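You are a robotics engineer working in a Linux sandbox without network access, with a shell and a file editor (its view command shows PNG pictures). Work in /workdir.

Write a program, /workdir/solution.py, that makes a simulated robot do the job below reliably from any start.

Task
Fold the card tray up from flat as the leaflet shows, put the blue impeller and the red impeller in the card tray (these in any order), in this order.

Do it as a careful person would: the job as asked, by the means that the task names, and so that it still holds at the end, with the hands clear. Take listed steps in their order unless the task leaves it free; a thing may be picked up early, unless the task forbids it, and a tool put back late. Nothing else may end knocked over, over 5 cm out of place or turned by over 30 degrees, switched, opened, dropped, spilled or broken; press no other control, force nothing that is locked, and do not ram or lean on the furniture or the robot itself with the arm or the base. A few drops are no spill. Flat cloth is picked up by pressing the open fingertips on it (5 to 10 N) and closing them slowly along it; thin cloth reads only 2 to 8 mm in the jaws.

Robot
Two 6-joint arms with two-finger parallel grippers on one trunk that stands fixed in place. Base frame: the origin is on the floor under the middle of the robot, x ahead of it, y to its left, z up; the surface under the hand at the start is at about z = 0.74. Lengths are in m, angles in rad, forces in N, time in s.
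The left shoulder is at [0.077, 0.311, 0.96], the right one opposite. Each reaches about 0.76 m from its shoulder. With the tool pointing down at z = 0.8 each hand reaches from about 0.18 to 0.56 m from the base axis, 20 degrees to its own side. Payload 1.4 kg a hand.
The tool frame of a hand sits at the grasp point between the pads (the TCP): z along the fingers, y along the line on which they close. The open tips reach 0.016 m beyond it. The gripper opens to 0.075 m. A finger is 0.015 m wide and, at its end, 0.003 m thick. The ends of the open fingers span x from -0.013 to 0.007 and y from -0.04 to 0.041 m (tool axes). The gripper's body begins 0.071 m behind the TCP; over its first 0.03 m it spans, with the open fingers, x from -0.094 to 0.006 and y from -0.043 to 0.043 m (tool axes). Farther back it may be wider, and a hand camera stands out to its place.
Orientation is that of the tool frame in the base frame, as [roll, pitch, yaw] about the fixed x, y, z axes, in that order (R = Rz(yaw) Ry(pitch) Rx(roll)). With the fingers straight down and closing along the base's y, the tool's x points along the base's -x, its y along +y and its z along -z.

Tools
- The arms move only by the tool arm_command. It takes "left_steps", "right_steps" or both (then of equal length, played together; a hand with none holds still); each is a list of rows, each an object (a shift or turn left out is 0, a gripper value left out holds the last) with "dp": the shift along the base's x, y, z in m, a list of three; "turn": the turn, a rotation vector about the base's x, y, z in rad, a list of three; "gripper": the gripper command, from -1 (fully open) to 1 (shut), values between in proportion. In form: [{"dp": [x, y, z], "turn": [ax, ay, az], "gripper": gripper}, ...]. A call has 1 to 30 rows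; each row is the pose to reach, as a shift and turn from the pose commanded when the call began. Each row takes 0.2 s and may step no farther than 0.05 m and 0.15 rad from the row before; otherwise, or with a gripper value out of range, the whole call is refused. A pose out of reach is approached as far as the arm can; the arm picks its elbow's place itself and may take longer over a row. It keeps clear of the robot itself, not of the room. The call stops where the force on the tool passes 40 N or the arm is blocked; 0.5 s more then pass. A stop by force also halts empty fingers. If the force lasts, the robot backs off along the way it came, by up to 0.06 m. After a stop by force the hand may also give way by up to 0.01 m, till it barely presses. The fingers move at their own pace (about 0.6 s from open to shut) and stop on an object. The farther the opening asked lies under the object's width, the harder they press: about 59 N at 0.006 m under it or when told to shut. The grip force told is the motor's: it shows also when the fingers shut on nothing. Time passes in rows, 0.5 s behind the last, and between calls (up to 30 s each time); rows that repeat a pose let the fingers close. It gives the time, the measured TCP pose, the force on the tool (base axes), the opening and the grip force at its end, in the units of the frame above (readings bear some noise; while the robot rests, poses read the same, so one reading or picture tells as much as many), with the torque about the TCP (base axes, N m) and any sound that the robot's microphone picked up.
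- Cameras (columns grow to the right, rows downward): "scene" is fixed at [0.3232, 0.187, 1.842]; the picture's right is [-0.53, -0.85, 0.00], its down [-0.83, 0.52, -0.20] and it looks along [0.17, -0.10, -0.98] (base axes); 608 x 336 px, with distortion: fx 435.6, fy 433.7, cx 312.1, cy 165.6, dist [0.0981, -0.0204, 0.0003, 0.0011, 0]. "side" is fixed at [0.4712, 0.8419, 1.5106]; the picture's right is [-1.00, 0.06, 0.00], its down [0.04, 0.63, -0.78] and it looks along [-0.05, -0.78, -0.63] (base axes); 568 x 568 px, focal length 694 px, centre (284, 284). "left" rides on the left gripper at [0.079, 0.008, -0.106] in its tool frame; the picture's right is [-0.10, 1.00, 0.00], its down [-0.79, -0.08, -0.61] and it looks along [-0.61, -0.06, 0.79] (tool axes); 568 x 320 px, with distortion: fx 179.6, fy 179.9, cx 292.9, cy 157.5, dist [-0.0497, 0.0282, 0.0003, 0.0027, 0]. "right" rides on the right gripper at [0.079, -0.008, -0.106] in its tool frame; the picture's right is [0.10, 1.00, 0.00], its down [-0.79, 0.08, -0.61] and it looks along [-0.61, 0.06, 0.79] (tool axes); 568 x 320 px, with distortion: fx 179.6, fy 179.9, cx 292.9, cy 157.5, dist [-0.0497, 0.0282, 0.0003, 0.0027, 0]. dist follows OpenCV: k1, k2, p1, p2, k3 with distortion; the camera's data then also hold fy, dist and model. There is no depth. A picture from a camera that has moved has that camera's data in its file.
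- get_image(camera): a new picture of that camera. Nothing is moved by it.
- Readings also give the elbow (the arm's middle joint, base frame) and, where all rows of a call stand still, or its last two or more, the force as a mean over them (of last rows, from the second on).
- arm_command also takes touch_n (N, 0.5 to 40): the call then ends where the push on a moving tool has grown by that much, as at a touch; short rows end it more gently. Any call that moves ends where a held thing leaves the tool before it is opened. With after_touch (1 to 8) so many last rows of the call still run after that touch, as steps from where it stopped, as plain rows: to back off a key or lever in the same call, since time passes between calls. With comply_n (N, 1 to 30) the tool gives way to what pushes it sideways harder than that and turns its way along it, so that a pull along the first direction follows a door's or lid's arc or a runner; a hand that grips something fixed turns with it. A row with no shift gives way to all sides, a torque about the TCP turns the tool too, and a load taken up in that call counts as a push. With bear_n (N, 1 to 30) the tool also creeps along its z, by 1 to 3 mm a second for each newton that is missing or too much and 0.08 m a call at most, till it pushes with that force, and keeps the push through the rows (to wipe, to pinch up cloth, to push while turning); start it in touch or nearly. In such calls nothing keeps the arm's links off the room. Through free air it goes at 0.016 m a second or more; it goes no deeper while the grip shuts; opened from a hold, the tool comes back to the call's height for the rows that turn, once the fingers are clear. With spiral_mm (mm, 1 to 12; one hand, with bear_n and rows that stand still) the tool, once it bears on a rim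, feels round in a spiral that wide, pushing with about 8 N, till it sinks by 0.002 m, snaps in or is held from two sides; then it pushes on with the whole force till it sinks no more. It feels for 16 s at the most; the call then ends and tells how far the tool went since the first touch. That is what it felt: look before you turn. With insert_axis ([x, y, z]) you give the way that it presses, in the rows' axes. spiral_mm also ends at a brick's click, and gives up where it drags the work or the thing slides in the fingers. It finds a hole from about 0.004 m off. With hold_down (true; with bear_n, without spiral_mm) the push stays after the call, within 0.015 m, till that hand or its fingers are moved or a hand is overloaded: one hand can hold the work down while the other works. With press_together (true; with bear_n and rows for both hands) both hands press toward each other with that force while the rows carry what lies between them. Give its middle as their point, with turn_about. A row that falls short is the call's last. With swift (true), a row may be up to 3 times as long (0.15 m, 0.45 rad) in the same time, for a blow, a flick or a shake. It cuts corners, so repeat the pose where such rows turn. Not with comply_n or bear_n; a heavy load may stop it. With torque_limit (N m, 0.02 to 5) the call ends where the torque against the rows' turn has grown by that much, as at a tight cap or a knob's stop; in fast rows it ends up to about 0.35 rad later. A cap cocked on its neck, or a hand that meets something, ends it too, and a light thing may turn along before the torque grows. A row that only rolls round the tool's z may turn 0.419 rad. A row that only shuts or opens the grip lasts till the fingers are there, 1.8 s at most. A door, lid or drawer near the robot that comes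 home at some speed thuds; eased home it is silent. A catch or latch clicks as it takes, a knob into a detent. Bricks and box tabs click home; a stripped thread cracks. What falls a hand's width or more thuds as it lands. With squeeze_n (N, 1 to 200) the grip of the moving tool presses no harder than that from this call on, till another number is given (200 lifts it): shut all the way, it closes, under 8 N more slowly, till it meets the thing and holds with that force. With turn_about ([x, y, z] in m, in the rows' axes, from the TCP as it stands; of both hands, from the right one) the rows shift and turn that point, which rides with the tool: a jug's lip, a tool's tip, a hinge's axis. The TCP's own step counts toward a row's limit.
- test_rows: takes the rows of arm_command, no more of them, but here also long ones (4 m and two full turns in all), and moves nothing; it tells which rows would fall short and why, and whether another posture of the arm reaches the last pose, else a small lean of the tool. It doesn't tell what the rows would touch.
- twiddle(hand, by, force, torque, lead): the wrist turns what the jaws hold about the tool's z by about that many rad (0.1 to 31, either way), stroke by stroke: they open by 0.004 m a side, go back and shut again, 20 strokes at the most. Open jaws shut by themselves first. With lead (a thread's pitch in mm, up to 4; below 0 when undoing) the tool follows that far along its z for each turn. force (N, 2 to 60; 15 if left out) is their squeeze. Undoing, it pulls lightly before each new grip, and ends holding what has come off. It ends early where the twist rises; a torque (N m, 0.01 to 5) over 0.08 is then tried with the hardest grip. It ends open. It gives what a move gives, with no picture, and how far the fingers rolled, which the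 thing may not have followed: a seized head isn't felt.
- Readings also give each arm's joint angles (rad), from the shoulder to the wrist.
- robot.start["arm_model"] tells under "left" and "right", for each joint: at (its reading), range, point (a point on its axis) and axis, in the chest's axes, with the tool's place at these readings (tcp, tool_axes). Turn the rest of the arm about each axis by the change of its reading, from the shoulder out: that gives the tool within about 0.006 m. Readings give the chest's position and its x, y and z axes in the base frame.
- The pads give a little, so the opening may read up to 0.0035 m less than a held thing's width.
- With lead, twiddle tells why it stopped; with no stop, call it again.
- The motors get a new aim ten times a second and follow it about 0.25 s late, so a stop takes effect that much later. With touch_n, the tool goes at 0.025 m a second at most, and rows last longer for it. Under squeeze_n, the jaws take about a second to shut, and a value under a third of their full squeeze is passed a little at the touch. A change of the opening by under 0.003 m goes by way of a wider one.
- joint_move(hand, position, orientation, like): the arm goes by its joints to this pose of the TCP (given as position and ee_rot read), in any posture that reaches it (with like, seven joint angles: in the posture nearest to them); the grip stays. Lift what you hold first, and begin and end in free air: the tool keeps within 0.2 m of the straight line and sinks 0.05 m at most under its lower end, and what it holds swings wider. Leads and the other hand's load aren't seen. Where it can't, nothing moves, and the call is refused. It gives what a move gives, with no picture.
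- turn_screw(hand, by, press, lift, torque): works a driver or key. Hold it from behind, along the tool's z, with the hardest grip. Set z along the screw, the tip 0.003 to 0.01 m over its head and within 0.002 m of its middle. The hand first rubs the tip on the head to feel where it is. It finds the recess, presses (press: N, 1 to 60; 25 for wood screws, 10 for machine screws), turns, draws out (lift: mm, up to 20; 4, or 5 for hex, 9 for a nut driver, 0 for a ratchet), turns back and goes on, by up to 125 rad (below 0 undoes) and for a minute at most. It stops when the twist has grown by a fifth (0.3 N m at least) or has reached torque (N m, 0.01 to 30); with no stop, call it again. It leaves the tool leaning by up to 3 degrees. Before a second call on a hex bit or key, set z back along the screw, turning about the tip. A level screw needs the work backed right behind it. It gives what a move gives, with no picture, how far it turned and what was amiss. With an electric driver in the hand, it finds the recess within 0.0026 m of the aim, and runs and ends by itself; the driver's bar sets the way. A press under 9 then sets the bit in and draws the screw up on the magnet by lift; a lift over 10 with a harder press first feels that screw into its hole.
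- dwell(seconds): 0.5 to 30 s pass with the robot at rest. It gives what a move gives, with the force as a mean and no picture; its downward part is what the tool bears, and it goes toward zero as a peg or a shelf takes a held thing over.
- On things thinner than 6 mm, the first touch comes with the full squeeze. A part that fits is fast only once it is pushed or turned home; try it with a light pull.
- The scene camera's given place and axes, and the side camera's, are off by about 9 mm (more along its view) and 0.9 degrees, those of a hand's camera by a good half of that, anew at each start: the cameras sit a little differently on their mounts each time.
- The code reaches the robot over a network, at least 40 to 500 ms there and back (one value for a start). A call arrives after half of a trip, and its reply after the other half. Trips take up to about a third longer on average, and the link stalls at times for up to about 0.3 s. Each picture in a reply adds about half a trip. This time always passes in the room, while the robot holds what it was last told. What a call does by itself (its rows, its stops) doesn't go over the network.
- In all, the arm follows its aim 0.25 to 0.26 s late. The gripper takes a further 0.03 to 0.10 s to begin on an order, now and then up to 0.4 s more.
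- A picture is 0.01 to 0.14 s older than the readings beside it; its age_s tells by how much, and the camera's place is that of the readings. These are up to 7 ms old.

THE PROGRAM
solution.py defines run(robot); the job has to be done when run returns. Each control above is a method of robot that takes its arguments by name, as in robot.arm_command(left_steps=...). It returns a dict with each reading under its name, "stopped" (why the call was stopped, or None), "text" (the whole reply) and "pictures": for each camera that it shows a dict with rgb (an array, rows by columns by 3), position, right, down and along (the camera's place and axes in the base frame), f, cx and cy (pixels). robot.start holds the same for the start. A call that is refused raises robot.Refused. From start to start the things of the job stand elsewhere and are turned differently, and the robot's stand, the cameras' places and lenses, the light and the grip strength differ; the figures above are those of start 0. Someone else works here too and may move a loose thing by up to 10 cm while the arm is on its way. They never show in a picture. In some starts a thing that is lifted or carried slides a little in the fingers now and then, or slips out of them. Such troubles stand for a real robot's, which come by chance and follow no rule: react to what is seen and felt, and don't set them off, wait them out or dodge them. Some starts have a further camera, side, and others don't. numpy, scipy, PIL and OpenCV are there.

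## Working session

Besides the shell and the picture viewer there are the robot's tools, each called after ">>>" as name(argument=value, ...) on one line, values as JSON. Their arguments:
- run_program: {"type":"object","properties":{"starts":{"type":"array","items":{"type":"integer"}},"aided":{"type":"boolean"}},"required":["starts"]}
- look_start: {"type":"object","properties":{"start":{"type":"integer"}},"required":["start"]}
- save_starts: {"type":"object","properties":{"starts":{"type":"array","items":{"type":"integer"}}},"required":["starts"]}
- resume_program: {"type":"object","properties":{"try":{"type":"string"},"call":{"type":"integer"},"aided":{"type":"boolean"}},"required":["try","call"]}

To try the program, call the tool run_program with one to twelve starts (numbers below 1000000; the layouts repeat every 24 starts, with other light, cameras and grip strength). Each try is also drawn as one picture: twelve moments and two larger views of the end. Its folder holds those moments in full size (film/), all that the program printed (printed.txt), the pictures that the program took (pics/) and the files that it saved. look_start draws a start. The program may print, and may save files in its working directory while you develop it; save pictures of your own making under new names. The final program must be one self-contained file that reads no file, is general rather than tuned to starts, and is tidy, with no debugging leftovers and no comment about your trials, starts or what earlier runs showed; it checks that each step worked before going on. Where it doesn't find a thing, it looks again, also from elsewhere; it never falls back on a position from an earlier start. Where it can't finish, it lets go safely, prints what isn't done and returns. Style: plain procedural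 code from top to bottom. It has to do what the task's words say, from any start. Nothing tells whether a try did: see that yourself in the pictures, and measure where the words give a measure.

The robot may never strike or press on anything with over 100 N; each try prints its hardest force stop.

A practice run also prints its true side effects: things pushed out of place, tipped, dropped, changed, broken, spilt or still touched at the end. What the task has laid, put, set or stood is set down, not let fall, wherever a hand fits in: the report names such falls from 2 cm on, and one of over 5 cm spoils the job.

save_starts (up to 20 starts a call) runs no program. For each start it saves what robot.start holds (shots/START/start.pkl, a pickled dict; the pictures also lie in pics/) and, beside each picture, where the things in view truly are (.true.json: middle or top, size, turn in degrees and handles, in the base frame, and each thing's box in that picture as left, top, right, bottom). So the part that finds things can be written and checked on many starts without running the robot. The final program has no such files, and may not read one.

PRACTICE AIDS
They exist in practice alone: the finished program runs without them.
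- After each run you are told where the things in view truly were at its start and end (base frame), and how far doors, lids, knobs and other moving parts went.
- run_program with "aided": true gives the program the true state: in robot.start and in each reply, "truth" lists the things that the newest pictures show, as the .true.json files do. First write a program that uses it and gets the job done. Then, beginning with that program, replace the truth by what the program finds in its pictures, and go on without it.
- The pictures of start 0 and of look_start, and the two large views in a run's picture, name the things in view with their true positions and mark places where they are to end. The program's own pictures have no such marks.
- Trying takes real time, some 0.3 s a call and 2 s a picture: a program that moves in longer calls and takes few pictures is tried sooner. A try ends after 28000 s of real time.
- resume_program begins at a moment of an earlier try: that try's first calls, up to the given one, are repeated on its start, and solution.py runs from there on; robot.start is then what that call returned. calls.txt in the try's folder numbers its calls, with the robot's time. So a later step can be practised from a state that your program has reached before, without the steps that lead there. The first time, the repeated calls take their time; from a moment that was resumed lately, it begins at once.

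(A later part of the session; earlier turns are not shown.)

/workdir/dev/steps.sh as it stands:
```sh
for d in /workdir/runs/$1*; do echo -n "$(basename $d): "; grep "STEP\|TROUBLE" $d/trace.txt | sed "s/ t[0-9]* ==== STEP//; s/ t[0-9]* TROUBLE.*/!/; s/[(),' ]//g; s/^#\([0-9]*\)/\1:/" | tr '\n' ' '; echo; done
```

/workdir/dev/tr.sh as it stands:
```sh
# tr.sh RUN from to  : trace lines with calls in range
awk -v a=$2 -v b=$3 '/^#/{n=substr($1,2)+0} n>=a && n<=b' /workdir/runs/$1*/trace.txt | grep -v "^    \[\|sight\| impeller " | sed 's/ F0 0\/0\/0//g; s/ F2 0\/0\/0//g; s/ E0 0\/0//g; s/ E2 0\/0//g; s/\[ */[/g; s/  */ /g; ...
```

>>> run_program(starts=[9,10,11,12,13,14,15,16,17,18,19,20], aided=true)

```text
start 9: the program ran to its end; ended at 646 s after 366 calls; force stops 0; side effects: none; picture: runs/055_start9/film.png
truly, at the start (base frame, m): card tray middle [0.488, -0.079, 0.741], turned 38.0 degrees; blue impeller middle [0.358, -0.311, 0.763], turned -79.0 degrees; card tray inside top [0.486, -0.076, 0.743], turned 38.0 degrees; red impeller middle [0.478, 0.1, 0.763], turned 60.0 degrees; card tray left inner wall middle [0.337, -0.197, 0.741], turned to 0.0 degrees (shut 90.0, open 0.0); card tray left wall top middle [0.362, -0.178, 0.741], turned to 0.0 degrees (shut 90.0, open 0.0); card tray left front ear middle [0.446, -0.225, 0.741], turned to 0.0 degrees (shut 90.0, open 0.0)
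truly, at the end (base frame, m): card tray middle [0.432, 0.003, 0.741], turned 84.0 degrees; blue impeller middle [0.427, -0.035, 0.766], turned -78.0 degrees; card tray inside top [0.428, 0.003, 0.743], turned 84.0 degrees; red impeller middle [0.435, 0.04, 0.766], turned 59.0 degrees
truly, parts that move: card tray left inner wall turns from 90 (shut) to 0 (open) degrees: 0 at the start, 0 to 121.4 on the way, 98.8 at the end; card tray left wall top turns from 90 (shut) to 0 (open) degrees: 0 at the start, 0 to 99 on the way, 80.4 at the end; card tray left front ear turns from 90 (shut) to 0 (open) degrees: 0 at the start, -27.8 to 158.6 on the way, 89.5 at the end; card tray back wall turns from 90 (shut) to 0 (open) degrees: 0 at the start, 0 to 129.3 on the way, 89.3 at the end; card tray left back ear turns from 90 (shut) to 0 (open) degrees: 0 at the start, 0 to 158.2 on the way, 89.5 at the end; card tray left outer wall turns from 90 (shut) to 0 (open) degrees: 0 at the start, -1.9 to 90.5 on the way, 89.6 at the end; card tray right back ear turns from 90 (shut) to 0 (open) degrees: 0 at the start, 0 to 157.2 on the way, 89.5 at the end; card tray right outer wall turns from 90 (shut) to 0 (open) degrees: 0 at the start, 0 to 90.5 on the way, 89.6 at the end
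t 645 13 {('up', 3): 4, ('up', 1): 5}

start 10: the program ran to its end; ended at 606 s after 344 calls; force stops 0; side effects: none; picture: runs/055_start10/film.png
truly, at the start (base frame, m): card tray middle [0.389, 0.047, 0.741], turned 87.0 degrees; blue impeller middle [0.616, -0.308, 0.763], turned 81.0 degrees; card tray inside top [0.385, 0.047, 0.743], turned 87.0 degrees; red impeller middle [0.279, 0.24, 0.763], turned -37.0 degrees; card tray right back ear middle [0.306, 0.174, 0.741], turned to 0.0 degrees (shut 90.0, open 0.0); card tray back wall middle [0.298, 0.052, 0.741], turned to 0.0 degrees (shut 90.0, open 0.0); card tray right outer wall middle [0.395, 0.175, 0.741], turned to 0.0 degrees (shut 90.0, open 0.0); card tray right wall top middle [0.397, 0.207, 0.741], turned to 0.0 degrees (shut 90.0, open 0.0); card tray right inner wall middle [0.398, 0.239, 0.741], turned to 0.0 degrees (shut 90.0, open 0.0); card tray right front ear middle [0.484, 0.165, 0.741], turned to 0.0 degrees (shut 90.0, open 0.0); card tray left back ear middle [0.294, -0.071, 0.741], turned to 0.0 degrees (shut 90.0, open 0.0); card tray front wall middle [0.479, 0.043, 0.741], turned to 0.0 degrees (shut 90.0, open 0.0); card tray left outer wall middle [0.383, -0.08, 0.741], turned to 0.0 degrees (shut 90.0, open 0.0); card tray left wall top middle [0.381, -0.112, 0.741], turned to 0.0 degrees (shut 90.0, open 0.0); card tray left front ear middle [0.472, -0.079, 0.741], turned to 0.0 degrees (shut 90.0, open 0.0); card tray left inner wall middle [0.38, -0.144, 0.741], turned to 0.0 degrees (shut 90.0, open 0.0)
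truly, at the end (base frame, m): card tray middle [0.357, -0.019, 0.741], turned 93.0 degrees; blue impeller middle [0.36, -0.059, 0.766], turned 85.0 degrees; card tray inside top [0.353, -0.019, 0.743], turned 93.0 degrees; red impeller middle [0.356, 0.014, 0.766], turned -43.0 degrees; new disc middle [0.41, 0.44, 0.748], turned -82.0 degrees; scrap tray middle [0.415, 0.61, 0.752], turned -90.0 degrees; card tray left wall top middle [0.361, -0.114, 0.8], turned to 80.2 degrees (shut 90.0, open 0.0); card tray left outer wall middle [0.361, -0.117, 0.771], turned to 89.6 degrees (shut 90.0, open 0.0); card tray left inner wall middle [0.361, -0.11, 0.772], turned to 99.0 degrees (shut 90.0, open 0.0)
truly, parts that move: card tray right back ear turns from 90 (shut) to 0 (open) degrees: 0 at the start, 0 to 156.8 on the way, 89.5 at the end; card tray back wall turns from 90 (shut) to 0 (open) degrees: 0 at the start, 0 to 129.6 on the way, 88.1 at the end; card tray right outer wall turns from 90 (shut) to 0 (open) degrees: 0 at the start, -0.1 to 90.5 on the way, 89.6 at the end; card tray right wall top turns from 90 (shut) to 0 (open) degrees: 0 at the start, -0.1 to 99.2 on the way, 81 at the end; card tray right inner wall turns from 90 (shut) to 0 (open) degrees: 0 at the start, -0.1 to 121.7 on the way, 98.3 at the end; card tray right front ear turns from 90 (shut) to 0 (open) degrees: 0 at the start, -30.4 to 155.9 on the way, 89.5 at the end; card tray left back ear turns from 90 (shut) to 0 (open) degrees: 0 at the start, 0 to 159 on the way, 89.5 at the end; card tray front wall turns from 90 (shut) to 0 (open) degrees: 0 at the start, 0 to 149.3 on the way, 85.9 at the end
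t 605 14 {('up', 1): 3, ('up', 3): 2}

start 11: the program ran to its end; ended at 581 s after 346 calls; force stops 0; side effects: none; picture: runs/055_start11/film.png
truly, at the start (base frame, m): card tray middle [0.446, 0.008, 0.741], turned 23.0 degrees; blue impeller middle [0.381, -0.26, 0.763], turned -91.0 degrees; card tray inside top [0.444, 0.011, 0.743], turned 23.0 degrees; red impeller middle [0.599, 0.264, 0.763], turned 142.0 degrees; card tray left front ear middle [0.368, -0.122, 0.741], turned to 0.0 degrees (shut 90.0, open 0.0)
truly, at the end (base frame, m): card tray middle [0.35, 0.014, 0.741], turned 88.0 degrees; blue impeller middle [0.351, -0.023, 0.766], turned -91.0 degrees; card tray inside top [0.346, 0.014, 0.743], turned 88.0 degrees; red impeller middle [0.345, 0.055, 0.766], turned 143.0 degrees; card tray right wall top middle [0.354, 0.109, 0.8], turned to 79.2 degrees (shut 90.0, open 0.0); card tray left wall top middle [0.347, -0.081, 0.8], turned to 80.7 degrees (shut 90.0, open 0.0); card tray right outer wall middle [0.354, 0.112, 0.771], turned to 89.6 degrees (shut 90.0, open 0.0); card tray right inner wall middle [0.354, 0.105, 0.772], turned to 100.0 degrees (shut 90.0, open 0.0)
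truly, parts that move: card tray left front ear turns from 90 (shut) to 0 (open) degrees: 0 at the start, -22.8 to 157.4 on the way, 89.5 at the end; card tray back wall turns from 90 (shut) to 0 (open) degrees: 0 at the start, 0 to 129.5 on the way, 88.8 at the end; card tray left back ear turns from 90 (shut) to 0 (open) degrees: 0 at the start, 0 to 157 on the way, 89.5 at the end; card tray left outer wall turns from 90 (shut) to 0 (open) degrees: 0 at the start, -2 to 90.5 on the way, 89.6 at the end; card tray front wall turns from 90 (shut) to 0 (open) degrees: 0 at the start, 0 to 146.5 on the way, 85.8 at the end; card tray left wall top turns from 90 (shut) to 0 (open) degrees: 0 at the start, 0 to 98.8 on the way, 80.7 at the end; card tray right back ear turns from 90 (shut) to 0 (open) degrees: 0 at the start, 0 to 152.2 on the way, 89.5 at the end; card tray right outer wall turns from 90 (shut) to 0 (open) degrees: 0 at the start, 0 to 90.5 on the way, 89.6 at the end
t 581 13 {('up', 3): 2, ('up', 1): 5, ('ear', 2, 3): 2}

start 12: the program ran to its end; ended at 754 s after 447 calls; force stops 0; side effects: none; picture: runs/055_start12/film.png
truly, at the start (base frame, m): card tray middle [0.477, -0.06, 0.741], turned -78.0 degrees; blue impeller middle [0.53, -0.318, 0.763], turned -35.0 degrees; card tray inside top [0.481, -0.059, 0.743], turned -78.0 degrees; red impeller middle [0.344, 0.274, 0.763], turned 62.0 degrees; card tray left front ear middle [0.366, 0.042, 0.741], turned to 0.0 degrees (shut 90.0, open 0.0); card tray left wall top middle [0.445, 0.097, 0.741], turned to 0.0 degrees (shut 90.0, open 0.0); card tray left inner wall middle [0.439, 0.128, 0.741], turned to 0.0 degrees (shut 90.0, open 0.0); card tray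 left outer wall middle [0.452, 0.065, 0.741], turned to 0.0 degrees (shut 90.0, open 0.0); card tray front wall middle [0.389, -0.078, 0.741], turned to 0.0 degrees (shut 90.0, open 0.0); card tray left back ear middle [0.54, 0.078, 0.741], turned to 0.0 degrees (shut 90.0, open 0.0); card tray back wall middle [0.566, -0.042, 0.741], turned to 0.0 degrees (shut 90.0, open 0.0); card tray right front ear middle [0.415, -0.197, 0.741], turned to 0.0 degrees (shut 90.0, open 0.0); new disc middle [0.51, 0.34, 0.748], turned -82.0 degrees; card tray right outer wall middle [0.503, -0.185, 0.741], turned to 0.0 degrees (shut 90.0, open 0.0); card tray right wall top middle [0.509, -0.216, 0.741], turned to 0.0 degrees (shut 90.0, open 0.0); card tray right inner wall middle [0.516, -0.248, 0.741], turned to 0.0 degrees (shut 90.0, open 0.0)
truly, at the end (base frame, m): card tray middle [0.408, 0.024, 0.741], turned -89.0 degrees; blue impeller middle [0.407, -0.017, 0.766], turned -38.0 degrees; card tray inside top [0.412, 0.024, 0.743], turned -89.0 degrees; red impeller middle [0.408, 0.057, 0.766], turned 62.0 degrees; scrap tray middle [0.515, 0.51, 0.752], turned -90.0 degrees; new disc middle [0.51, 0.34, 0.748], turned -82.0 degrees; card tray left wall top middle [0.406, 0.12, 0.8], turned to 80.3 degrees (shut 90.0, open 0.0); card tray left outer wall middle [0.406, 0.123, 0.771], turned to 89.6 degrees (shut 90.0, open 0.0); card tray left inner wall middle [0.406, 0.116, 0.772], turned to 98.9 degrees (shut 90.0, open 0.0)
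truly, parts that move: card tray left front ear turns from 90 (shut) to 0 (open) degrees: 0 at the start, 0 to 156.2 on the way, 89.5 at the end; card tray left wall top turns from 90 (shut) to 0 (open) degrees: 0 at the start, -0.1 to 92.1 on the way, 80.3 at the end; card tray left inner wall turns from 90 (shut) to 0 (open) degrees: 0 at the start, -0.1 to 121.3 on the way, 98.9 at the end; card tray left outer wall turns from 90 (shut) to 0 (open) degrees: 0 at the start, 0 to 90.5 on the way, 89.6 at the end; card tray front wall turns from 90 (shut) to 0 (open) degrees: 0 at the start, 0 to 129 on the way, 88.6 at the end; card tray left back ear turns from 90 (shut) to 0 (open) degrees: 0 at the start, -26.6 to 157.3 on the way, 89.5 at the end; card tray back wall turns from 90 (shut) to 0 (open) degrees: 0 at the start, -0.1 to 147.8 on the way, 85.9 at the end; card tray right front ear turns from 90 (shut) to 0 (open) degrees: 0 at the start, 0 to 157.9 on the way, 89.5 at the end
crease_wall: the left hand does not hold the wall
t 754 14 {('up', 1): 2, ('up', 3): 10, ('wall', 3): 2}

start 13: the program ran to its end; ended at 707 s after 356 calls; force stops 0; side effects: none; picture: runs/055_start13/film.png
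truly, at the start (base frame, m): card tray middle [0.445, -0.006, 0.741], turned -123.0 degrees; blue impeller middle [0.297, -0.379, 0.763], turned 115.0 degrees; card tray inside top [0.448, -0.009, 0.743], turned -123.0 degrees; red impeller middle [0.601, 0.207, 0.763], turned 100.0 degrees; card tray right inner wall middle [0.34, -0.167, 0.741], turned to 0.0 degrees (shut 90.0, open 0.0); card tray right wall top middle [0.357, -0.14, 0.741], turned to 0.0 degrees (shut 90.0, open 0.0); card tray right outer wall middle [0.375, -0.113, 0.741], turned to 0.0 degrees (shut 90.0, open 0.0); card tray right front ear middle [0.303, -0.06, 0.741], turned to 0.0 degrees (shut 90.0, open 0.0); card tray right back ear middle [0.452, -0.158, 0.741], turned to 0.0 degrees (shut 90.0, open 0.0); card tray front wall middle [0.369, 0.043, 0.741], turned to 0.0 degrees (shut 90.0, open 0.0); card tray back wall middle [0.52, -0.056, 0.741], turned to 0.0 degrees (shut 90.0, open 0.0); leaflet middle [0.647, -0.239, 0.873], turned -146.0 degrees; card tray left front ear middle [0.437, 0.145, 0.741], turned to 0.0 degrees (shut 90.0, open 0.0); card tray left outer wall middle [0.515, 0.1, 0.741], turned to 0.0 degrees (shut 90.0, open 0.0); card tray left back ear middle [0.586, 0.047, 0.741], turned to 0.0 degrees (shut 90.0, open 0.0); card tray left wall top middle [0.532, 0.127, 0.741], turned to 0.0 degrees (shut 90.0, open 0.0)
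truly, at the end (base frame, m): card tray middle [0.4, 0.037, 0.741], turned -94.0 degrees; blue impeller middle [0.392, -0.003, 0.766], turned 115.0 degrees; card tray inside top [0.404, 0.037, 0.743], turned -94.0 degrees; red impeller middle [0.401, 0.076, 0.766], turned 101.0 degrees; card tray left wall top middle [0.406, 0.132, 0.8], turned to 81.2 degrees (shut 90.0, open 0.0); card tray left outer wall middle [0.406, 0.135, 0.771], turned to 89.6 degrees (shut 90.0, open 0.0); card tray left inner wall middle [0.406, 0.128, 0.772], turned to 98.0 degrees (shut 90.0, open 0.0)
truly, parts that move: card tray right inner wall turns from 90 (shut) to 0 (open) degrees: 0 at the start, -0.1 to 121.2 on the way, 99 at the end; card tray right wall top turns from 90 (shut) to 0 (open) degrees: 0 at the start, -0.1 to 99.4 on the way, 80.2 at the end; card tray right outer wall turns from 90 (shut) to 0 (open) degrees: 0 at the start, -1.9 to 90.4 on the way, 89.6 at the end; card tray right front ear turns from 90 (shut) to 0 (open) degrees: 0 at the start, 0 to 154.7 on the way, 89.5 at the end; card tray right back ear turns from 90 (shut) to 0 (open) degrees: 0 at the start, -27.8 to 158.7 on the way, 89.5 at the end; card tray front wall turns from 90 (shut) to 0 (open) degrees: 0 at the start, 0 to 129.7 on the way, 88.9 at the end; card tray back wall turns from 90 (shut) to 0 (open) degrees: 0 at the start, 0 to 148.6 on the way, 86 at the end; card tray left front ear turns from 90 (shut) to 0 (open) degrees: 0 at the start, 0 to 154.8 on the way, 89.5 at the end
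t 705 13 {('up', 3): 3, ('up', 1): 6}

start 14: the program ran to its end; ended at 685 s after 444 calls; force stops 0; side effects: none; picture: runs/055_start14/film.png
truly, at the start (base frame, m): card tray middle [0.482, 0.01, 0.741], turned -131.0 degrees; blue impeller middle [0.483, -0.455, 0.763], turned 60.0 degrees; card tray inside top [0.485, 0.007, 0.743], turned -131.0 degrees; red impeller middle [0.744, 0.315, 0.763], turned 53.0 degrees; card tray left front ear middle [0.494, 0.161, 0.741], turned to 0.0 degrees (shut 90.0, open 0.0)
truly, at the end (base frame, m): card tray middle [0.368, -0.012, 0.741], turned -100.0 degrees; blue impeller middle [0.356, -0.049, 0.766], turned 57.0 degrees; card tray inside top [0.372, -0.013, 0.743], turned -100.0 degrees; red impeller middle [0.744, 0.315, 0.763], turned 53.0 degrees
truly, parts that move: card tray left front ear turns from 90 (shut) to 0 (open) degrees: 0 at the start, 0 to 156.8 on the way, 89.5 at the end; card tray front wall turns from 90 (shut) to 0 (open) degrees: 0 at the start, 0 to 129.2 on the way, 87.7 at the end; card tray right front ear turns from 90 (shut) to 0 (open) degrees: 0 at the start, 0 to 157 on the way, 89.5 at the end; card tray right outer wall turns from 90 (shut) to 0 (open) degrees: 0 at the start, 0 to 90.5 on the way, 89.6 at the end; card tray left outer wall turns from 90 (shut) to 0 (open) degrees: 0 at the start, 0 to 90.5 on the way, 89.6 at the end; card tray back wall turns from 90 (shut) to 0 (open) degrees: 0 at the start, 0 to 148.5 on the way, 85.9 at the end; card tray right wall top turns from 90 (shut) to 0 (open) degrees: 0 at the start, 0 to 99.2 on the way, 80.7 at the end; card tray left wall top turns from 90 (shut) to 0 (open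) degrees: 0 at the start, 0 to 98.1 on the way, 79.4 at the end
put_in: the left hand does not hold the red impeller
put_in: the left hand does not hold the red impeller
put_in: the left hand does not hold the red impeller
put_in: the left hand does not hold the red impeller
put_in: the left hand does not hold the red impeller
Not done: put_in did not work
t 685 12 {('up', 3): 3, ('up', 1): 4, 'blue': 3, 'red': 6}

start 15: the program ran to its end; ended at 190 s after 113 calls; force stops 0; side effects: none; picture: runs/055_start15/film.png
truly, at the start (base frame, m): card tray middle [0.442, -0.092, 0.741], turned -93.0 degrees; blue impeller middle [0.607, -0.235, 0.763], turned -73.0 degrees; card tray inside top [0.446, -0.092, 0.743], turned -93.0 degrees; red impeller middle [0.328, 0.302, 0.763], turned 150.0 degrees; card tray left front ear middle [0.359, 0.034, 0.741], turned to 0.0 degrees (shut 90.0, open 0.0); card tray right front ear middle [0.347, -0.21, 0.741], turned to 0.0 degrees (shut 90.0, open 0.0); card tray front wall middle [0.352, -0.088, 0.741], turned to 0.0 degrees (shut 90.0, open 0.0); card tray left wall top middle [0.45, 0.068, 0.741], turned to 0.0 degrees (shut 90.0, open 0.0); card tray left outer wall middle [0.448, 0.035, 0.741], turned to 0.0 degrees (shut 90.0, open 0.0); card tray left inner wall middle [0.451, 0.1, 0.741], turned to 0.0 degrees (shut 90.0, open 0.0); card tray right outer wall middle [0.436, -0.219, 0.741], turned to 0.0 degrees (shut 90.0, open 0.0); card tray right wall top middle [0.435, -0.252, 0.741], turned to 0.0 degrees (shut 90.0, open 0.0); card tray right inner wall middle [0.433, -0.283, 0.741], turned to 0.0 degrees (shut 90.0, open 0.0); card tray left back ear middle [0.537,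 0.026, 0.741], turned to 0.0 degrees (shut 90.0, open 0.0); card tray right back ear middle [0.526, -0.218, 0.741], turned to 0.0 degrees (shut 90.0, open 0.0); card tray back wall middle [0.533, -0.096, 0.741], turned to 0.0 degrees (shut 90.0, open 0.0)
truly, at the end (base frame, m): card tray middle [0.441, -0.106, 0.741], turned -110.0 degrees; blue impeller middle [0.607, -0.235, 0.763], turned -73.0 degrees; card tray inside top [0.445, -0.107, 0.743], turned -110.0 degrees; red impeller middle [0.328, 0.302, 0.763], turned 150.0 degrees; card tray right inner wall middle [0.376, -0.286, 0.742], turned to -0.0 degrees (shut 90.0, open 0.0); card tray right wall top middle [0.387, -0.256, 0.742], turned to -0.0 degrees (shut 90.0, open 0.0); card tray right front ear middle [0.32, -0.192, 0.757], turned to 0.1 degrees (shut 90.0, open 0.0); new disc middle [0.51, 0.44, 0.748], turned -82.0 degrees; card tray right outer wall middle [0.398, -0.226, 0.742], turned to 0.0 degrees (shut 90.0, open 0.0); scrap tray middle [0.515, 0.61, 0.752], turned -90.0 degrees; card tray right back ear middle [0.479, -0.249, 0.756], turned to 0.3 degrees (shut 90.0, open 0.0)
truly, parts that move: card tray left front ear turns from 90 (shut) to 0 (open) degrees: 0 at the start, 0 to 0 on the way, -0 at the end; card tray right front ear turns from 90 (shut) to 0 (open) degrees: 0 at the start, 0 to 0.1 on the way, 0.1 at the end; card tray front wall turns from 90 (shut) to 0 (open) degrees: 0 at the start, 0 to 75.2 on the way, 35 at the end; card tray left wall top turns from 90 (shut) to 0 (open) degrees: 0 at the start, -0.1 to 0 on the way, -0.1 at the end; card tray left outer wall turns from 90 (shut) to 0 (open) degrees: 0 at the start, 0 to 0.2 on the way, 0.2 at the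 end; card tray left inner wall turns from 90 (shut) to 0 (open) degrees: 0 at the start, 0 to 0 on the way, -0 at the end; card tray right outer wall turns from 90 (shut) to 0 (open) degrees: 0 at the start, 0 to 0.4 on the way, 0 at the end; card tray right wall top turns from 90 (shut) to 0 (open) degrees: 0 at the start, 0 to 0 on the way, -0 at the end
crease_wall: no hand reaches the wall
crease_wall: no hand reaches the wall
crease_wall: no hand reaches the wall
crease_wall: no hand reaches the wall
crease_wall: no hand reaches the wall
Not done: crease_wall did not work
t 189 4 {('up', 1): 2, ('up', 3): 2, ('wall', 3): 6}

start 16: the program ran to its end; ended at 605 s after 364 calls; force stops 0; side effects: none; picture: runs/055_start16/film.png
truly, at the start (base frame, m): card tray middle [0.452, 0.013, 0.741], turned 90.0 degrees; blue impeller middle [0.731, -0.324, 0.763], turned 85.0 degrees; card tray inside top [0.448, 0.013, 0.743], turned 90.0 degrees; red impeller middle [0.301, 0.288, 0.763], turned 134.0 degrees; card tray right back ear middle [0.362, 0.135, 0.741], turned to 0.0 degrees (shut 90.0, open 0.0); card tray right wall top middle [0.451, 0.173, 0.741], turned to 0.0 degrees (shut 90.0, open 0.0); card tray right outer wall middle [0.451, 0.141, 0.741], turned to 0.0 degrees (shut 90.0, open 0.0); card tray right inner wall middle [0.45, 0.205, 0.741], turned to 0.0 degrees (shut 90.0, open 0.0); card tray back wall middle [0.361, 0.013, 0.741], turned to 0.0 degrees (shut 90.0, open 0.0); card tray right front ear middle [0.54, 0.136, 0.741], turned to 0.0 degrees (shut 90.0, open 0.0); new disc middle [0.46, 0.39, 0.748], turned -82.0 degrees; card tray left back ear middle [0.363, -0.11, 0.741], turned to 0.0 degrees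 (shut 90.0, open 0.0); card tray front wall middle [0.542, 0.014, 0.741], turned to 0.0 degrees (shut 90.0, open 0.0); card tray left outer wall middle [0.453, -0.114, 0.741], turned to 0.0 degrees (shut 90.0, open 0.0); card tray left wall top middle [0.453, -0.147, 0.741], turned to 0.0 degrees (shut 90.0, open 0.0); card tray left inner wall middle [0.453, -0.178, 0.741], turned to 0.0 degrees (shut 90.0, open 0.0)
truly, at the end (base frame, m): card tray middle [0.389, -0.01, 0.741], turned 91.0 degrees; blue impeller middle [0.398, -0.049, 0.766], turned 85.0 degrees; card tray inside top [0.385, -0.01, 0.743], turned 91.0 degrees; red impeller middle [0.388, 0.022, 0.766], turned 136.0 degrees; new disc middle [0.46, 0.39, 0.748], turned -82.0 degrees; scrap tray middle [0.465, 0.56, 0.752], turned -90.0 degrees; card tray left wall top middle [0.391, -0.105, 0.8], turned to 80.3 degrees (shut 90.0, open 0.0)
truly, parts that move: card tray right back ear turns from 90 (shut) to 0 (open) degrees: 0 at the start, 0 to 156.7 on the way, 89.5 at the end; card tray right wall top turns from 90 (shut) to 0 (open) degrees: 0 at the start, 0 to 98.9 on the way, 81.7 at the end; card tray right outer wall turns from 90 (shut) to 0 (open) degrees: 0 at the start, -0.4 to 90.4 on the way, 89.5 at the end; card tray right inner wall turns from 90 (shut) to 0 (open) degrees: 0 at the start, 0 to 120.3 on the way, 97.5 at the end; card tray back wall turns from 90 (shut) to 0 (open) degrees: 0 at the start, 0 to 130.1 on the way, 88 at the end; card tray right front ear turns from 90 (shut) to 0 (open) degrees: 0 at the start, -34 to 156.6 on the way, 89.5 at the end; card tray left back ear turns from 90 (shut) to 0 (open) degrees: 0 at the start, 0 to 157 on the way, 89.5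 at the end; card tray front wall turns from 90 (shut) to 0 (open) degrees: 0 at the start, 0 to 150.2 on the way, 85.9 at the end
t 604 14 {('up', 1): 4, ('up', 3): 2, 'blue': 2}

start 17: the program ran to its end; ended at 581 s after 358 calls; force stops 0; side effects: none; picture: runs/055_start17/film.png
truly, at the start (base frame, m): card tray middle [0.395, -0.074, 0.741], turned -111.0 degrees; blue impeller middle [0.283, -0.308, 0.763], turned 122.0 degrees; card tray inside top [0.399, -0.076, 0.743], turned -111.0 degrees; red impeller middle [0.581, 0.302, 0.763], turned 15.0 degrees; card tray right wall top middle [0.339, -0.224, 0.741], turned to 0.0 degrees (shut 90.0, open 0.0); card tray right outer wall middle [0.351, -0.194, 0.741], turned to 0.0 degrees (shut 90.0, open 0.0); card tray right inner wall middle [0.328, -0.254, 0.741], turned to 0.0 degrees (shut 90.0, open 0.0); card tray right front ear middle [0.269, -0.158, 0.741], turned to 0.0 degrees (shut 90.0, open 0.0); card tray right back ear middle [0.436, -0.22, 0.741], turned to 0.0 degrees (shut 90.0, open 0.0); card tray front wall middle [0.311, -0.043, 0.741], turned to 0.0 degrees (shut 90.0, open 0.0); card tray back wall middle [0.48, -0.106, 0.741], turned to 0.0 degrees (shut 90.0, open 0.0); card tray left outer wall middle [0.44, 0.045, 0.741], turned to 0.0 degrees (shut 90.0, open 0.0); card tray left front ear middle [0.355, 0.071, 0.741], turned to 0.0 degrees (shut 90.0, open 0.0); card tray left back ear middle [0.522, 0.009, 0.741], turned to 0.0 degrees (shut 90.0, open 0.0); leaflet middle [0.673, -0.277, 0.873], turned -138.0 degrees; card tray left wall top middle [0.452, 0.075, 0.741], turned to 0.0 degrees (shut 90.0, open 0.0)
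truly, at the end (base frame, m): card tray middle [0.376, 0.009, 0.741], turned -93.0 degrees; blue impeller middle [0.371, -0.035, 0.766], turned 122.0 degrees; card tray inside top [0.38, 0.009, 0.743], turned -93.0 degrees; red impeller middle [0.382, 0.043, 0.766], turned 12.0 degrees; card tray left wall top middle [0.382, 0.104, 0.8], turned to 80.3 degrees (shut 90.0, open 0.0); card tray right wall top middle [0.371, -0.086, 0.8], turned to 80.4 degrees (shut 90.0, open 0.0)
truly, parts that move: card tray right wall top turns from 90 (shut) to 0 (open) degrees: 0 at the start, 0 to 99.1 on the way, 80.4 at the end; card tray right outer wall turns from 90 (shut) to 0 (open) degrees: 0 at the start, -1.2 to 90.5 on the way, 89.6 at the end; card tray right inner wall turns from 90 (shut) to 0 (open) degrees: 0 at the start, -0.1 to 121.5 on the way, 98.8 at the end; card tray right front ear turns from 90 (shut) to 0 (open) degrees: 0 at the start, 0 to 159.9 on the way, 89.5 at the end; card tray right back ear turns from 90 (shut) to 0 (open) degrees: 0 at the start, -38.2 to 155.5 on the way, 89.5 at the end; card tray front wall turns from 90 (shut) to 0 (open) degrees: 0 at the start, 0 to 128.7 on the way, 88 at the end; card tray back wall turns from 90 (shut) to 0 (open) degrees: 0 at the start, 0 to 151.2 on the way, 85.7 at the end; card tray left outer wall turns from 90 (shut) to 0 (open) degrees: 0 at the start, 0 to 90.5 on the way, 89.6 at the end
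t 581 13 {('up', 3): 2, ('up', 1): 5}

start 18: the program ran to its end; ended at 759 s after 397 calls; force stops 1, the hardest at 40 N; side effects: none; picture: runs/055_start18/film.png
truly, at the start (base frame, m): card tray middle [0.465, -0.081, 0.741], turned -101.0 degrees; blue impeller middle [0.463, -0.419, 0.763], turned 83.0 degrees; card tray inside top [0.469, -0.082, 0.743], turned -101.0 degrees; red impeller middle [0.602, 0.221, 0.763], turned -93.0 degrees; card tray right inner wall middle [0.427, -0.269, 0.741], turned to 0.0 degrees (shut 90.0, open 0.0); card tray right wall top middle [0.434, -0.237, 0.741], turned to 0.0 degrees (shut 90.0, open 0.0); card tray right front ear middle [0.354, -0.183, 0.741], turned to 0.0 degrees (shut 90.0, open 0.0); card tray left inner wall middle [0.503, 0.107, 0.741], turned to 0.0 degrees (shut 90.0, open 0.0); card tray right outer wall middle [0.44, -0.206, 0.741], turned to 0.0 degrees (shut 90.0, open 0.0); card tray left front ear middle [0.402, 0.057, 0.741], turned to 0.0 degrees (shut 90.0, open 0.0)
truly, at the end (base frame, m): card tray middle [0.377, -0.033, 0.741], turned -82.0 degrees; blue impeller middle [0.383, -0.071, 0.766], turned 84.0 degrees; card tray inside top [0.381, -0.032, 0.743], turned -82.0 degrees; red impeller middle [0.364, 0.006, 0.766], turned -158.0 degrees; card tray right front ear middle [0.355, -0.132, 0.771], turned to 89.5 degrees (shut 90.0, open 0.0); card tray right wall top middle [0.39, -0.127, 0.8], turned to 80.9 degrees (shut 90.0, open 0.0); card tray right outer wall middle [0.391, -0.131, 0.771], turned to 89.5 degrees (shut 90.0, open 0.0); card tray right inner wall middle [0.39, -0.123, 0.772], turned to 98.3 degrees (shut 90.0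, open 0.0)
truly, parts that move: card tray right inner wall turns from 90 (shut) to 0 (open) degrees: 0 at the start, -0.1 to 120.6 on the way, 98.3 at the end; card tray right wall top turns from 90 (shut) to 0 (open) degrees: 0 at the start, -0.1 to 97.3 on the way, 80.9 at the end; card tray right front ear turns from 90 (shut) to 0 (open) degrees: 0 at the start, -0.1 to 157.8 on the way, 89.5 at the end; card tray left inner wall turns from 90 (shut) to 0 (open) degrees: 0 at the start, 0 to 120.3 on the way, 99.7 at the end; card tray right outer wall turns from 90 (shut) to 0 (open) degrees: 0 at the start, -2 to 90.5 on the way, 89.5 at the end; card tray left front ear turns from 90 (shut) to 0 (open) degrees: 0 at the start, -0.1 to 158.7 on the way, 89.5 at the end; card tray front wall turns from 90 (shut) to 0 (open) degrees: 0 at the start, 0 to 129.3 on the way, 86.6 at the end; card tray left outer wall turns from 90 (shut) to 0 (open) degrees: 0 at the start, 0 to 90.4 on the way, 89.6 at the end
raise_wall: stopped in row 7 (right hand): the force on the tool passed its limit at 40 N (the readings are from after the stop); the commanded pose is now the measured one
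put_in: the left hand cannot reach there
put_in: the left hand cannot reach there
t 758 14 {('up', 1): 3, ('up', 3): 3, 'red': 4}

start 19: the program ran to its end; ended at 678 s after 363 calls; force stops 0; side effects: none; picture: runs/055_start19/film.png
truly, at the start (base frame, m): card tray middle [0.402, -0.048, 0.741], turned 16.0 degrees; blue impeller middle [0.248, -0.28, 0.763], turned -23.0 degrees; card tray inside top [0.401, -0.044, 0.743], turned 16.0 degrees; red impeller middle [0.642, 0.224, 0.763], turned 149.0 degrees; card tray left front ear middle [0.31, -0.168, 0.741], turned to 0.0 degrees (shut 90.0, open 0.0); card tray left outer wall middle [0.28, -0.084, 0.741], turned to 0.0 degrees (shut 90.0, open 0.0); card tray left wall top middle [0.249, -0.093, 0.741], turned to 0.0 degrees (shut 90.0, open 0.0); card tray left inner wall middle [0.219, -0.102, 0.741], turned to 0.0 degrees (shut 90.0, open 0.0); card tray front wall middle [0.428, -0.135, 0.741], turned to 0.0 degrees (shut 90.0, open 0.0); card tray left back ear middle [0.26, 0.003, 0.741], turned to 0.0 degrees (shut 90.0, open 0.0); card tray back wall middle [0.377, 0.039, 0.741], turned to 0.0 degrees (shut 90.0, open 0.0); card tray right front ear middle [0.545, -0.099, 0.741], turned to 0.0 degrees (shut 90.0, open 0.0); card tray right outer wall middle [0.525, -0.012, 0.741], turned to 0.0 degrees (shut 90.0, open 0.0); card tray right wall top middle [0.556, -0.002, 0.741], turned to 0.0 degrees (shut 90.0, open 0.0); card tray right back ear middle [0.494, 0.072, 0.741], turned to 0.0 degrees (shut 90.0, open 0.0); leaflet middle [0.683, -0.223, 0.873], turned -125.0 degrees
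truly, at the end (base frame, m): card tray middle [0.372, -0.013, 0.741], turned 91.0 degrees; blue impeller middle [0.372, -0.049, 0.766], turned -27.0 degrees; card tray inside top [0.368, -0.013, 0.743], turned 91.0 degrees; red impeller middle [0.366, 0.022, 0.766], turned 149.0 degrees; card tray left wall top middle [0.373, -0.108, 0.8], turned to 82.0 degrees (shut 90.0, open 0.0); card tray left back ear middle [0.338, -0.109, 0.77], turned to 89.5 degrees (shut 90.0, open 0.0); card tray left outer wall middle [0.373, -0.112, 0.771], turned to 89.5 degrees (shut 90.0, open 0.0); card tray left inner wall middle [0.373, -0.104, 0.772], turned to 97.2 degrees (shut 90.0, open 0.0)
truly, parts that move: card tray left front ear turns from 90 (shut) to 0 (open) degrees: 0 at the start, -27.8 to 155.9 on the way, 89.5 at the end; card tray left outer wall turns from 90 (shut) to 0 (open) degrees: 0 at the start, -0.1 to 90.4 on the way, 89.5 at the end; card tray left wall top turns from 90 (shut) to 0 (open) degrees: 0 at the start, 0 to 99.2 on the way, 82 at the end; card tray left inner wall turns from 90 (shut) to 0 (open) degrees: 0 at the start, 0 to 120.4 on the way, 97.2 at the end; card tray front wall turns from 90 (shut) to 0 (open) degrees: 0 at the start, 0 to 148.3 on the way, 85.9 at the end; card tray left back ear turns from 90 (shut) to 0 (open) degrees: 0 at the start, 0 to 157.2 on the way, 89.5 at the end; card tray back wall turns from 90 (shut) to 0 (open) degrees: 0 at the start, 0 to 128.9 on the way, 88 at the end; card tray right front ear turns from 90 (shut) to 0 (open) degrees: 0 at the start, -27.8 to 156.4 on the way, 89.5 at the end
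crease_wall: the right hand does not hold the wall
t 677 13 {('up', 3): 3, ('wall', 3): 2, ('up', 1): 5}

start 20: the program ran to its end; ended at 673 s after 418 calls; force stops 0; side effects: none; picture: runs/055_start20/film.png
truly, at the start (base frame, m): card tray middle [0.482, 0.004, 0.741], turned 34.0 degrees; blue impeller middle [0.47, -0.383, 0.763], turned -75.0 degrees; card tray inside top [0.48, 0.007, 0.743], turned 34.0 degrees; red impeller middle [0.654, 0.272, 0.763], turned -131.0 degrees; card tray left front ear middle [0.43, -0.138, 0.741], turned to 0.0 degrees (shut 90.0, open 0.0); card tray left inner wall middle [0.323, -0.102, 0.741], turned to 0.0 degrees (shut 90.0, open 0.0); card tray left wall top middle [0.349, -0.085, 0.741], turned to 0.0 degrees (shut 90.0, open 0.0); card tray left outer wall middle [0.376, -0.067, 0.741], turned to 0.0 degrees (shut 90.0, open 0.0); card tray front wall middle [0.533, -0.072, 0.741], turned to 0.0 degrees (shut 90.0, open 0.0); card tray left back ear middle [0.331, 0.01, 0.741], turned to 0.0 degrees (shut 90.0, open 0.0); card tray back wall middle [0.432, 0.079, 0.741], turned to 0.0 degrees (shut 90.0, open 0.0); leaflet middle [0.728, -0.141, 0.873], turned -123.0 degrees; card tray right front ear middle [0.633, -0.003, 0.741], turned to 0.0 degrees (shut 90.0, open 0.0); card tray right outer wall middle [0.588, 0.075, 0.741], turned to 0.0 degrees (shut 90.0, open 0.0); card tray right wall top middle [0.615, 0.093, 0.741], turned to 0.0 degrees (shut 90.0, open 0.0); card tray right back ear middle [0.534, 0.146, 0.741], turned to 0.0 degrees (shut 90.0, open 0.0)
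truly, at the end (base frame, m): card tray middle [0.377, -0.003, 0.741], turned 83.0 degrees; blue impeller middle [0.373, -0.04, 0.766], turned -66.0 degrees; card tray inside top [0.373, -0.003, 0.743], turned 83.0 degrees; red impeller middle [0.373, 0.032, 0.766], turned -127.0 degrees; card tray left wall top middle [0.366, -0.098, 0.8], turned to 80.4 degrees (shut 90.0, open 0.0)
truly, parts that move: card tray left front ear turns from 90 (shut) to 0 (open) degrees: 0 at the start, -24.2 to 156.5 on the way, 89.5 at the end; card tray left inner wall turns from 90 (shut) to 0 (open) degrees: 0 at the start, -0.1 to 121.4 on the way, 98.7 at the end; card tray left wall top turns from 90 (shut) to 0 (open) degrees: 0 at the start, -0.1 to 99 on the way, 80.4 at the end; card tray left outer wall turns from 90 (shut) to 0 (open) degrees: 0 at the start, 0 to 90.5 on the way, 89.6 at the end; card tray front wall turns from 90 (shut) to 0 (open) degrees: 0 at the start, 0 to 147 on the way, 85.8 at the end; card tray left back ear turns from 90 (shut) to 0 (open) degrees: 0 at the start, 0 to 157.5 on the way, 89.5 at the end; card tray back wall turns from 90 (shut) to 0 (open) degrees: 0 at the start, 0 to 128.6 on the way, 88.1 at the end; card tray right front ear turns from 90 (shut) to 0 (open) degrees: 0 at the start, -24.2 to 156.6 on the way, 89.5 at the end
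crease_wall: the right hand does not hold the wall
put_in: the right hand does not hold the blue impeller
put_in: the left hand does not hold the red impeller
t 672 13 {('up', 3): 3, ('wall', 3): 2, ('up', 1): 5, 'blue': 2, 'red': 2}
```

```bash
cd /workdir; cp -r src bak/src_055; bash dev/steps.sh 055; grep -h "TROUBLE" runs/055*/trace.txt | cut -c1-150 | head -30
```

```text
055_start10: 0:calibrated 56:up1 69:up1 78:up1 87:fetch 104:up3 118:up3 127:wall3 146:wall1 165:ear23 188:ear21 212:ear03 236:ear01 260:end0 279:end2 309:blue 328:red 
055_start11: 0:calibrated 56:up3 70:up3 79:wall3 93:up1 107:up1 116:up1 125:up1 134:up1 143:wall1 156:ear23 167:ear23 190:ear21 214:ear03 238:ear01 262:end0 281:end2 311:blue 330:red 
055_start12: 0:calibrated 56:up1 69:up1 78:fetch 97:up3 113:up3 122:up3 131:up3 140:up3 149:up3 158:up3 172:up3 186:up3 195:up3 204:wall3 215:! 220:wall3 239:wall1 260:ear23 282:ear21 306:ear03 330:ear01 354:end0 382:end2 412:blue 431:red 
055_start13: 0:calibrated 56:up3 69:up3 78:up3 87:wall3 104:up1 117:up1 127:up1 136:up1 145:up1 154:up1 163:wall1 176:ear23 200:ear21 224:ear03 248:ear01 272:end0 291:end2 321:blue 340:red 
055_start14: 0:calibrated 56:up3 69:up3 78:up3 87:wall3 105:up1 119:up1 128:up1 137:up1 146:wall1 161:ear23 185:ear21 209:ear03 233:ear01 257:end0 279:end2 309:blue 318:blue 320:blue 336:red 354:! 358:red 376:! 380:red 398:! 402:red 420:! 424:red 442:! 
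055_start15: 0:calibrated 55:up1 66:up1 74:fetch 86:up3 98:up3 106:wall3 106:! 110:wall3 110:! 111:wall3 111:! 112:wall3 112:! 113:wall3 113:! 
055_start16: 0:calibrated 56:up1 69:up1 78:up1 87:up1 96:fetch 108:up3 122:up3 131:wall3 151:wall1 171:ear23 194:ear21 218:ear03 242:ear01 266:end0 285:end2 318:blue 332:blue 348:red 
055_start17: 0:calibrated 56:up3 69:up3 78:wall3 93:up1 107:up1 116:up1 125:up1 134:up1 143:wall1 161:ear23 184:ear21 208:ear03 232:ear01 256:end0 284:end2 323:blue 342:red 
055_start18: 0:calibrated 49:up1 62:up1 71:up1 80:fetch 92:up3 105:up3 107:! 112:up3 125:wall3 144:wall1 164:ear23 188:ear21 212:ear03 236:ear01 260:end0 288:end2 318:blue 337:red 352:! 356:red 366:! 370:red 381:red 
055_start19: 0:calibrated 56:up3 70:up3 79:up3 88:wall3 95:! 100:wall3 118:up1 132:up1 141:up1 150:up1 159:up1 168:wall1 181:ear23 204:ear21 228:ear03 252:ear01 276:end0 298:end2 328:blue 347:red 
055_start20: 0:calibrated 56:up3 70:up3 79:up3 88:wall3 94:! 99:wall3 116:up1 129:up1 138:up1 147:up1 156:up1 165:wall1 178:ear23 201:ear21 225:ear03 249:ear01 273:end0 295:end2 334:blue 349:! 353:blue 369:red 387:! 392:red 
055_start9: 0:calibrated 49:up3 60:up3 74:up3 83:up3 92:wall3 106:up1 120:up1 129:up1 138:up1 147:up1 156:wall1 169:ear23 192:ear21 216:ear03 240:ear01 264:end0 292:end2 331:blue 350:red 
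#215 t355 TROUBLE the left hand does not hold the wall ['crease_wall', 'pinch', 'grip_wall', 'check_gap']
#354 t553 TROUBLE the left hand does not hold the red impeller ['put_in', 'set_aside', 'pick', 'check_gap']
#376 t585 TROUBLE the left hand does not hold the red impeller ['put_in', 'set_aside', 'pick', 'check_gap']
#398 t616 TROUBLE the left hand does not hold the red impeller ['put_in', 'set_aside', 'pick', 'check_gap']
#420 t648 TROUBLE the left hand does not hold the red impeller ['put_in', 'set_aside', 'pick', 'check_gap']
#442 t679 TROUBLE the left hand does not hold the red impeller ['put_in', 'set_aside', 'pick', 'check_gap']
#106 t182 TROUBLE no hand reaches the wall ['crease_wall']
#110 t189 TROUBLE no hand reaches the wall ['crease_wall']
#111 t189 TROUBLE no hand reaches the wall ['crease_wall']
#112 t189 TROUBLE no hand reaches the wall ['crease_wall']
#113 t189 TROUBLE no hand reaches the wall ['crease_wall']
#107 t201 TROUBLE stopped in row 7 (right hand): the force on the tool passed its limit at 40 N (the readings are from after the stop); the commanded 
#352 t675 TROUBLE the left hand cannot reach there ['put_in', 'pick', 'go', 'outer', 'play', 'true_joints']
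#366 t699 TROUBLE the left hand cannot reach there ['put_in', 'pick', 'go', 'outer', 'play', 'true_joints']
#95 t196 TROUBLE the right hand does not hold the wall ['crease_wall', 'pinch', 'grip_wall', 'check_gap']
#94 t170 TROUBLE the right hand does not hold the wall ['crease_wall', 'pinch', 'grip_wall', 'check_gap']
#349 t579 TROUBLE the right hand does not hold the blue impeller ['put_in', 'outer', 'set_down', 'check_gap']
#387 t629 TROUBLE the left hand does not hold the red impeller ['put_in', 'outer', 'set_down', 'check_gap']
```

```bash
cd /workdir; for s in 9 10 11 12 13 14 16 17 18 19 20; do echo -n "$s: "; grep -A1 "heard" runs/055_start$s/trace.txt | grep -v "^--" | sed 's/ @.*//; s/ t[0-9]* / /; s/move to//; s/  */ /g' | cut -c1-60 | tr '\n' ' '; echo; done; for s in 14 18 20; do echo "== $s"; grep -n "STEP blue" runs/055_start$s/trace.txt | head -1; done; bash dev/tr.sh 055_start14 340 420 200 | sed 's/ @.*//' | grep -v "fly\|LOOK" | head -70
```

```text
9:  ** ['heard: click, click'] #291 l [94 0 62] err [-2 1 -2] F [ 0 0 -11] gap 0.0/44  ** ['heard: click, click'] #330 r [-94 0 62] err [ 0 1 -1] F [ 0 0 -11] gap 0.0/46 
10:  ** ['heard: click, click'] #277 l [89 0 14] err [-1 -6 6] F [ 0 0 -3] gap 9.2/8  ** ['heard: click, click'] #307 r [-90 0 14] err [ 2 -6 5] F [ 0 0 -3] gap 9.2/8 
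11:  ** ['heard: click, click'] #279 l [89 0 14] err [-5 -9 8] F [ 0 0 -3] gap 9.3/7  ** ['heard: click, click'] #309 r [-89 0 14] err [-1 -3 -1] F [ 0 0 -1] gap 9.3/6 
12:  ** ['heard: click, click'] #381 l [94 0 62] err [-2 1 -2] F [ 0 0 -12] gap 0.0/38  ** ['heard: click, click'] #410 r [-90 0 14] err [ 9 -9 9] F [-1 0 -2] gap 9.5/7 
13:  ** ['heard: click, click'] #289 l [89 0 14] err [-1 -5 4] F [ 0 0 -2] gap 9.2/8  ** ['heard: click, click'] #319 r [-90 0 14] err [ 9 -11 10] F [-1 1 0] gap 9.6/8 
14:  ** ['heard: click, click'] #277 l [90 0 14] err [-1 -1 -3] F [1 1 2] gap 9.4/5  ** ['heard: click, click'] #307 r [-90 0 14] err [ 5 -6 0] F [-1 1 3] gap 9.4/5 
16:  ** ['heard: click, click'] #283 l [90 0 14] err [-2 -3 -5] F [1 1 3] gap 9.3/5  ** ['heard: click, click'] #316 r [-90 0 14] err [ 2 -3 -3] F [-1 1 2] gap 9.3/5 
17:  ** ['heard: click, click'] #283 l [94 0 62] err [-1 1 -3] F [ 0 0 -10] gap 0.0/43  ** ['heard: click, click'] #322 r [-94 0 62] err [ 1 1 -1] F [ 0 0 -11] gap 0.0/44 
18:  ** ['heard: click, click'] #287 l [94 0 62] err [-1 1 4] F [ 0 0 -13] gap 0.0/40  ** ['heard: click, click'] #316 r [-89 0 14] err [ 1 -2 -4] F [-1 1 3] gap 9.4/5 
19:  ** ['heard: click, click'] #296 l [90 0 14] err [-3 -4 -2] F [1 1 2] gap 9.5/6  ** ['heard: click, click'] #326 r [-90 0 14] err [ 2 -4 0] F [0 1 1] gap 9.5/6 
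20:  ** ['heard: click, click'] #293 l [90 0 14] err [-1 -3 2] F [ 0 0 -1] gap 9.3/7  ** ['heard: click, click'] #333 r [-94 0 62] err [ 0 2 -1] F [ 0 0 -11] gap 0.0/44 
== 14
300:#309 t490 ==== STEP blue
== 18
303:#318 t615 ==== STEP blue
== 20
325:#334 t556 ==== STEP blue
#340 t533 l go to [384 -314 70] err [-4 0 -3] F [0 1 1] gap 74.9/0
#341 t533 close look red (array([-15., 3., 12.]), np.float64(0.6))
#342 t535 l go to [385 -299 57] err [-1 1 0] F [0 0 0] gap 49.9/0
#343 t538 settled [-2. -1. -4.] gap 0.0
#344 t539 l go to [385 -299 57] err [-1 2 -4] F [0 1 1] gap 74.6/0
#345 t540 l go to [385 -299 83] err [-1 4 -11] F [0 2 2] gap 74.6/0
#346 t540 close look red (array([-6., 4., 5.]), np.float64(0.55))
#347 t542 l go to [389 -292 59] err [0 1 -1] F [0 0 0] gap 49.7/0
#348 t545 settled [0. -0. -1.] gap 0.0
#349 t546 l go to [389 -292 59] err [0 0 -1] F [0 1 1] gap 74.9/0
#350 t547 l go to [389 -292 85] err [0 4 -5] F [0 -1 0] gap 74.9/0
#351 t547 close look red (array([-4., 2., 7.]), np.float64(0.51))
#352 t549 l go to [390 -288 59] err [0 2 -2] F [0 1 1] gap 49.9/0
#353 t552 settled [-2. -0. -4.] gap 0.0
#354 t553 l go to [390 -288 59] err [0 1 -4] F [0 1 1] gap 74.9/0
#358 t559 ==== STEP red
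#361 t564 l go to [386 -312 94] err [0 0 -1] F [0 0 0] gap 74.9/0
#362 t565 l go to [386 -312 70] err [0 0 -2] F [0 0 0] gap 74.9/0
#363 t565 close look red (array([-15., 3., 13.]), np.float64(0.59))
#364 t567 l go to [387 -297 57] err [1 0 1] F [0 -1 -1] gap 49.9/0
#365 t570 settled [-0. 1. -2.] gap 0.0
#366 t571 l go to [387 -297 57] err [2 1 -2] F [0 1 0] gap 74.9/0
#367 t572 l go to [387 -297 83] err [1 2 -5] F [0 -1 0] gap 74.9/0
#368 t572 close look red (array([-6., 4., 7.]), np.float64(0.53))
#369 t574 l go to [390 -291 59] err [1 3 -3] F [0 1 1] gap 49.9/0
#370 t577 settled [-2. 1. -4.] gap 0.0
#371 t578 l go to [390 -291 59] err [0 3 -5] F [0 2 1] gap 74.9/0
#372 t579 l go to [390 -291 85] err [0 6 -9] F [0 2 1] gap 74.9/0
#373 t579 close look red (array([-3., 1., 4.]), np.float64(0.53))
#374 t581 l go to [391 -288 59] err [0 3 -1] F [0 -1 -1] gap 49.9/0
#375 t584 settled [-1. 0. -2.] gap 0.0
#376 t585 l go to [391 -288 59] err [0 2 -3] F [0 1 1] gap 74.9/0
#380 t590 ==== STEP red
#383 t596 l go to [385 -313 94] err [-2 2 2] F [0 0 0] gap 74.9/0
#384 t597 l go to [385 -313 70] err [-3 1 0] F [0 0 0] gap 74.9/0
#385 t597 close look red (array([-16., 2., 13.]), np.float64(0.58))
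#386 t599 l go to [385 -297 57] err [-1 4 -6] F [0 1 1] gap 49.9/0
#387 t601 settled [-1. -0. -3.] gap 0.0
#388 t603 l go to [385 -297 57] err [0 1 -4] F [0 1 1] gap 74.9/0
#389 t604 l go to [385 -297 83] err [0 2 -6] F [0 -2 0] gap 74.9/0
#390 t604 close look red (array([-7., 5., 8.]), np.float64(0.52))
#391 t605 l go to [389 -290 59] err [0 0 -1] F [0 0 0] gap 49.9/0
#392 t608 settled [-1. 0. -2.] gap 0.0
#393 t609 l go to [389 -290 59] err [0 2 -3] F [0 0 0] gap 74.9/0
#394 t610 l go to [389 -290 85] err [-1 5 -8] F [0 1 1] gap 74.9/0
#395 t610 close look red (array([-2., 2., 5.]), np.float64(0.52))
#396 t612 l go to [391 -287 59] err [-1 1 -1] F [0 1 1] gap 49.9/0
#397 t615 settled [-3. 0. -4.] gap 0.0
#398 t616 l go to [391 -287 59] err [0 1 -3] F [0 1 1] gap 74.9/0
#402 t622 ==== STEP red
#405 t627 l go to [385 -312 94] err [-3 2 1] F [0 1 1] gap 74.9/0
#406 t628 l go to [385 -312 70] err [-2 1 -1] F [0 0 0] gap 74.9/0
#407 t628 close look red (array([-15., 4., 13.]), np.float64(0.58))
#408 t630 l go to [387 -297 58] err [1 1 1] F [0 0 0] gap 49.9/0
#409 t633 settled [-1. 1. -3.] gap 0.0
#410 t634 l go to [387 -297 58] err [1 1 -3] F [0 1 1] gap 74.9/0
#411 t635 l go to [387 -297 84] err [0 2 -10] F [0 1 1] gap 74.9/0
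#412 t635 close look red (array([-5., 3., 5.]), np.float64(0.54))
#413 t637 l go to [389 -291 59] err [-2 1 -3] F [0 1 1] gap 49.9/0
#414 t640 settled [-1. 2. -3.] gap 0.0
#415 t641 l go to [389 -291 59] err [0 1 -4] F [0 1 1] gap 74.9/0
#416 t642 l go to [389 -291 85] err [-1 4 -9] F [0 2 1] gap 74.9/0
#417 t642 close look red (array([-2., 1., 4.]), np.float64(0.53))
#418 t644 l go to [390 -289 59] err [0 2 -1] F [0 0 0] gap 49.9/0
#419 t647 settled [-2. 1. -5.] gap 0.0
#420 t648 l go to [390 -289 59] err [1 2 -5] F [0 1 1] gap 74.6/0
```

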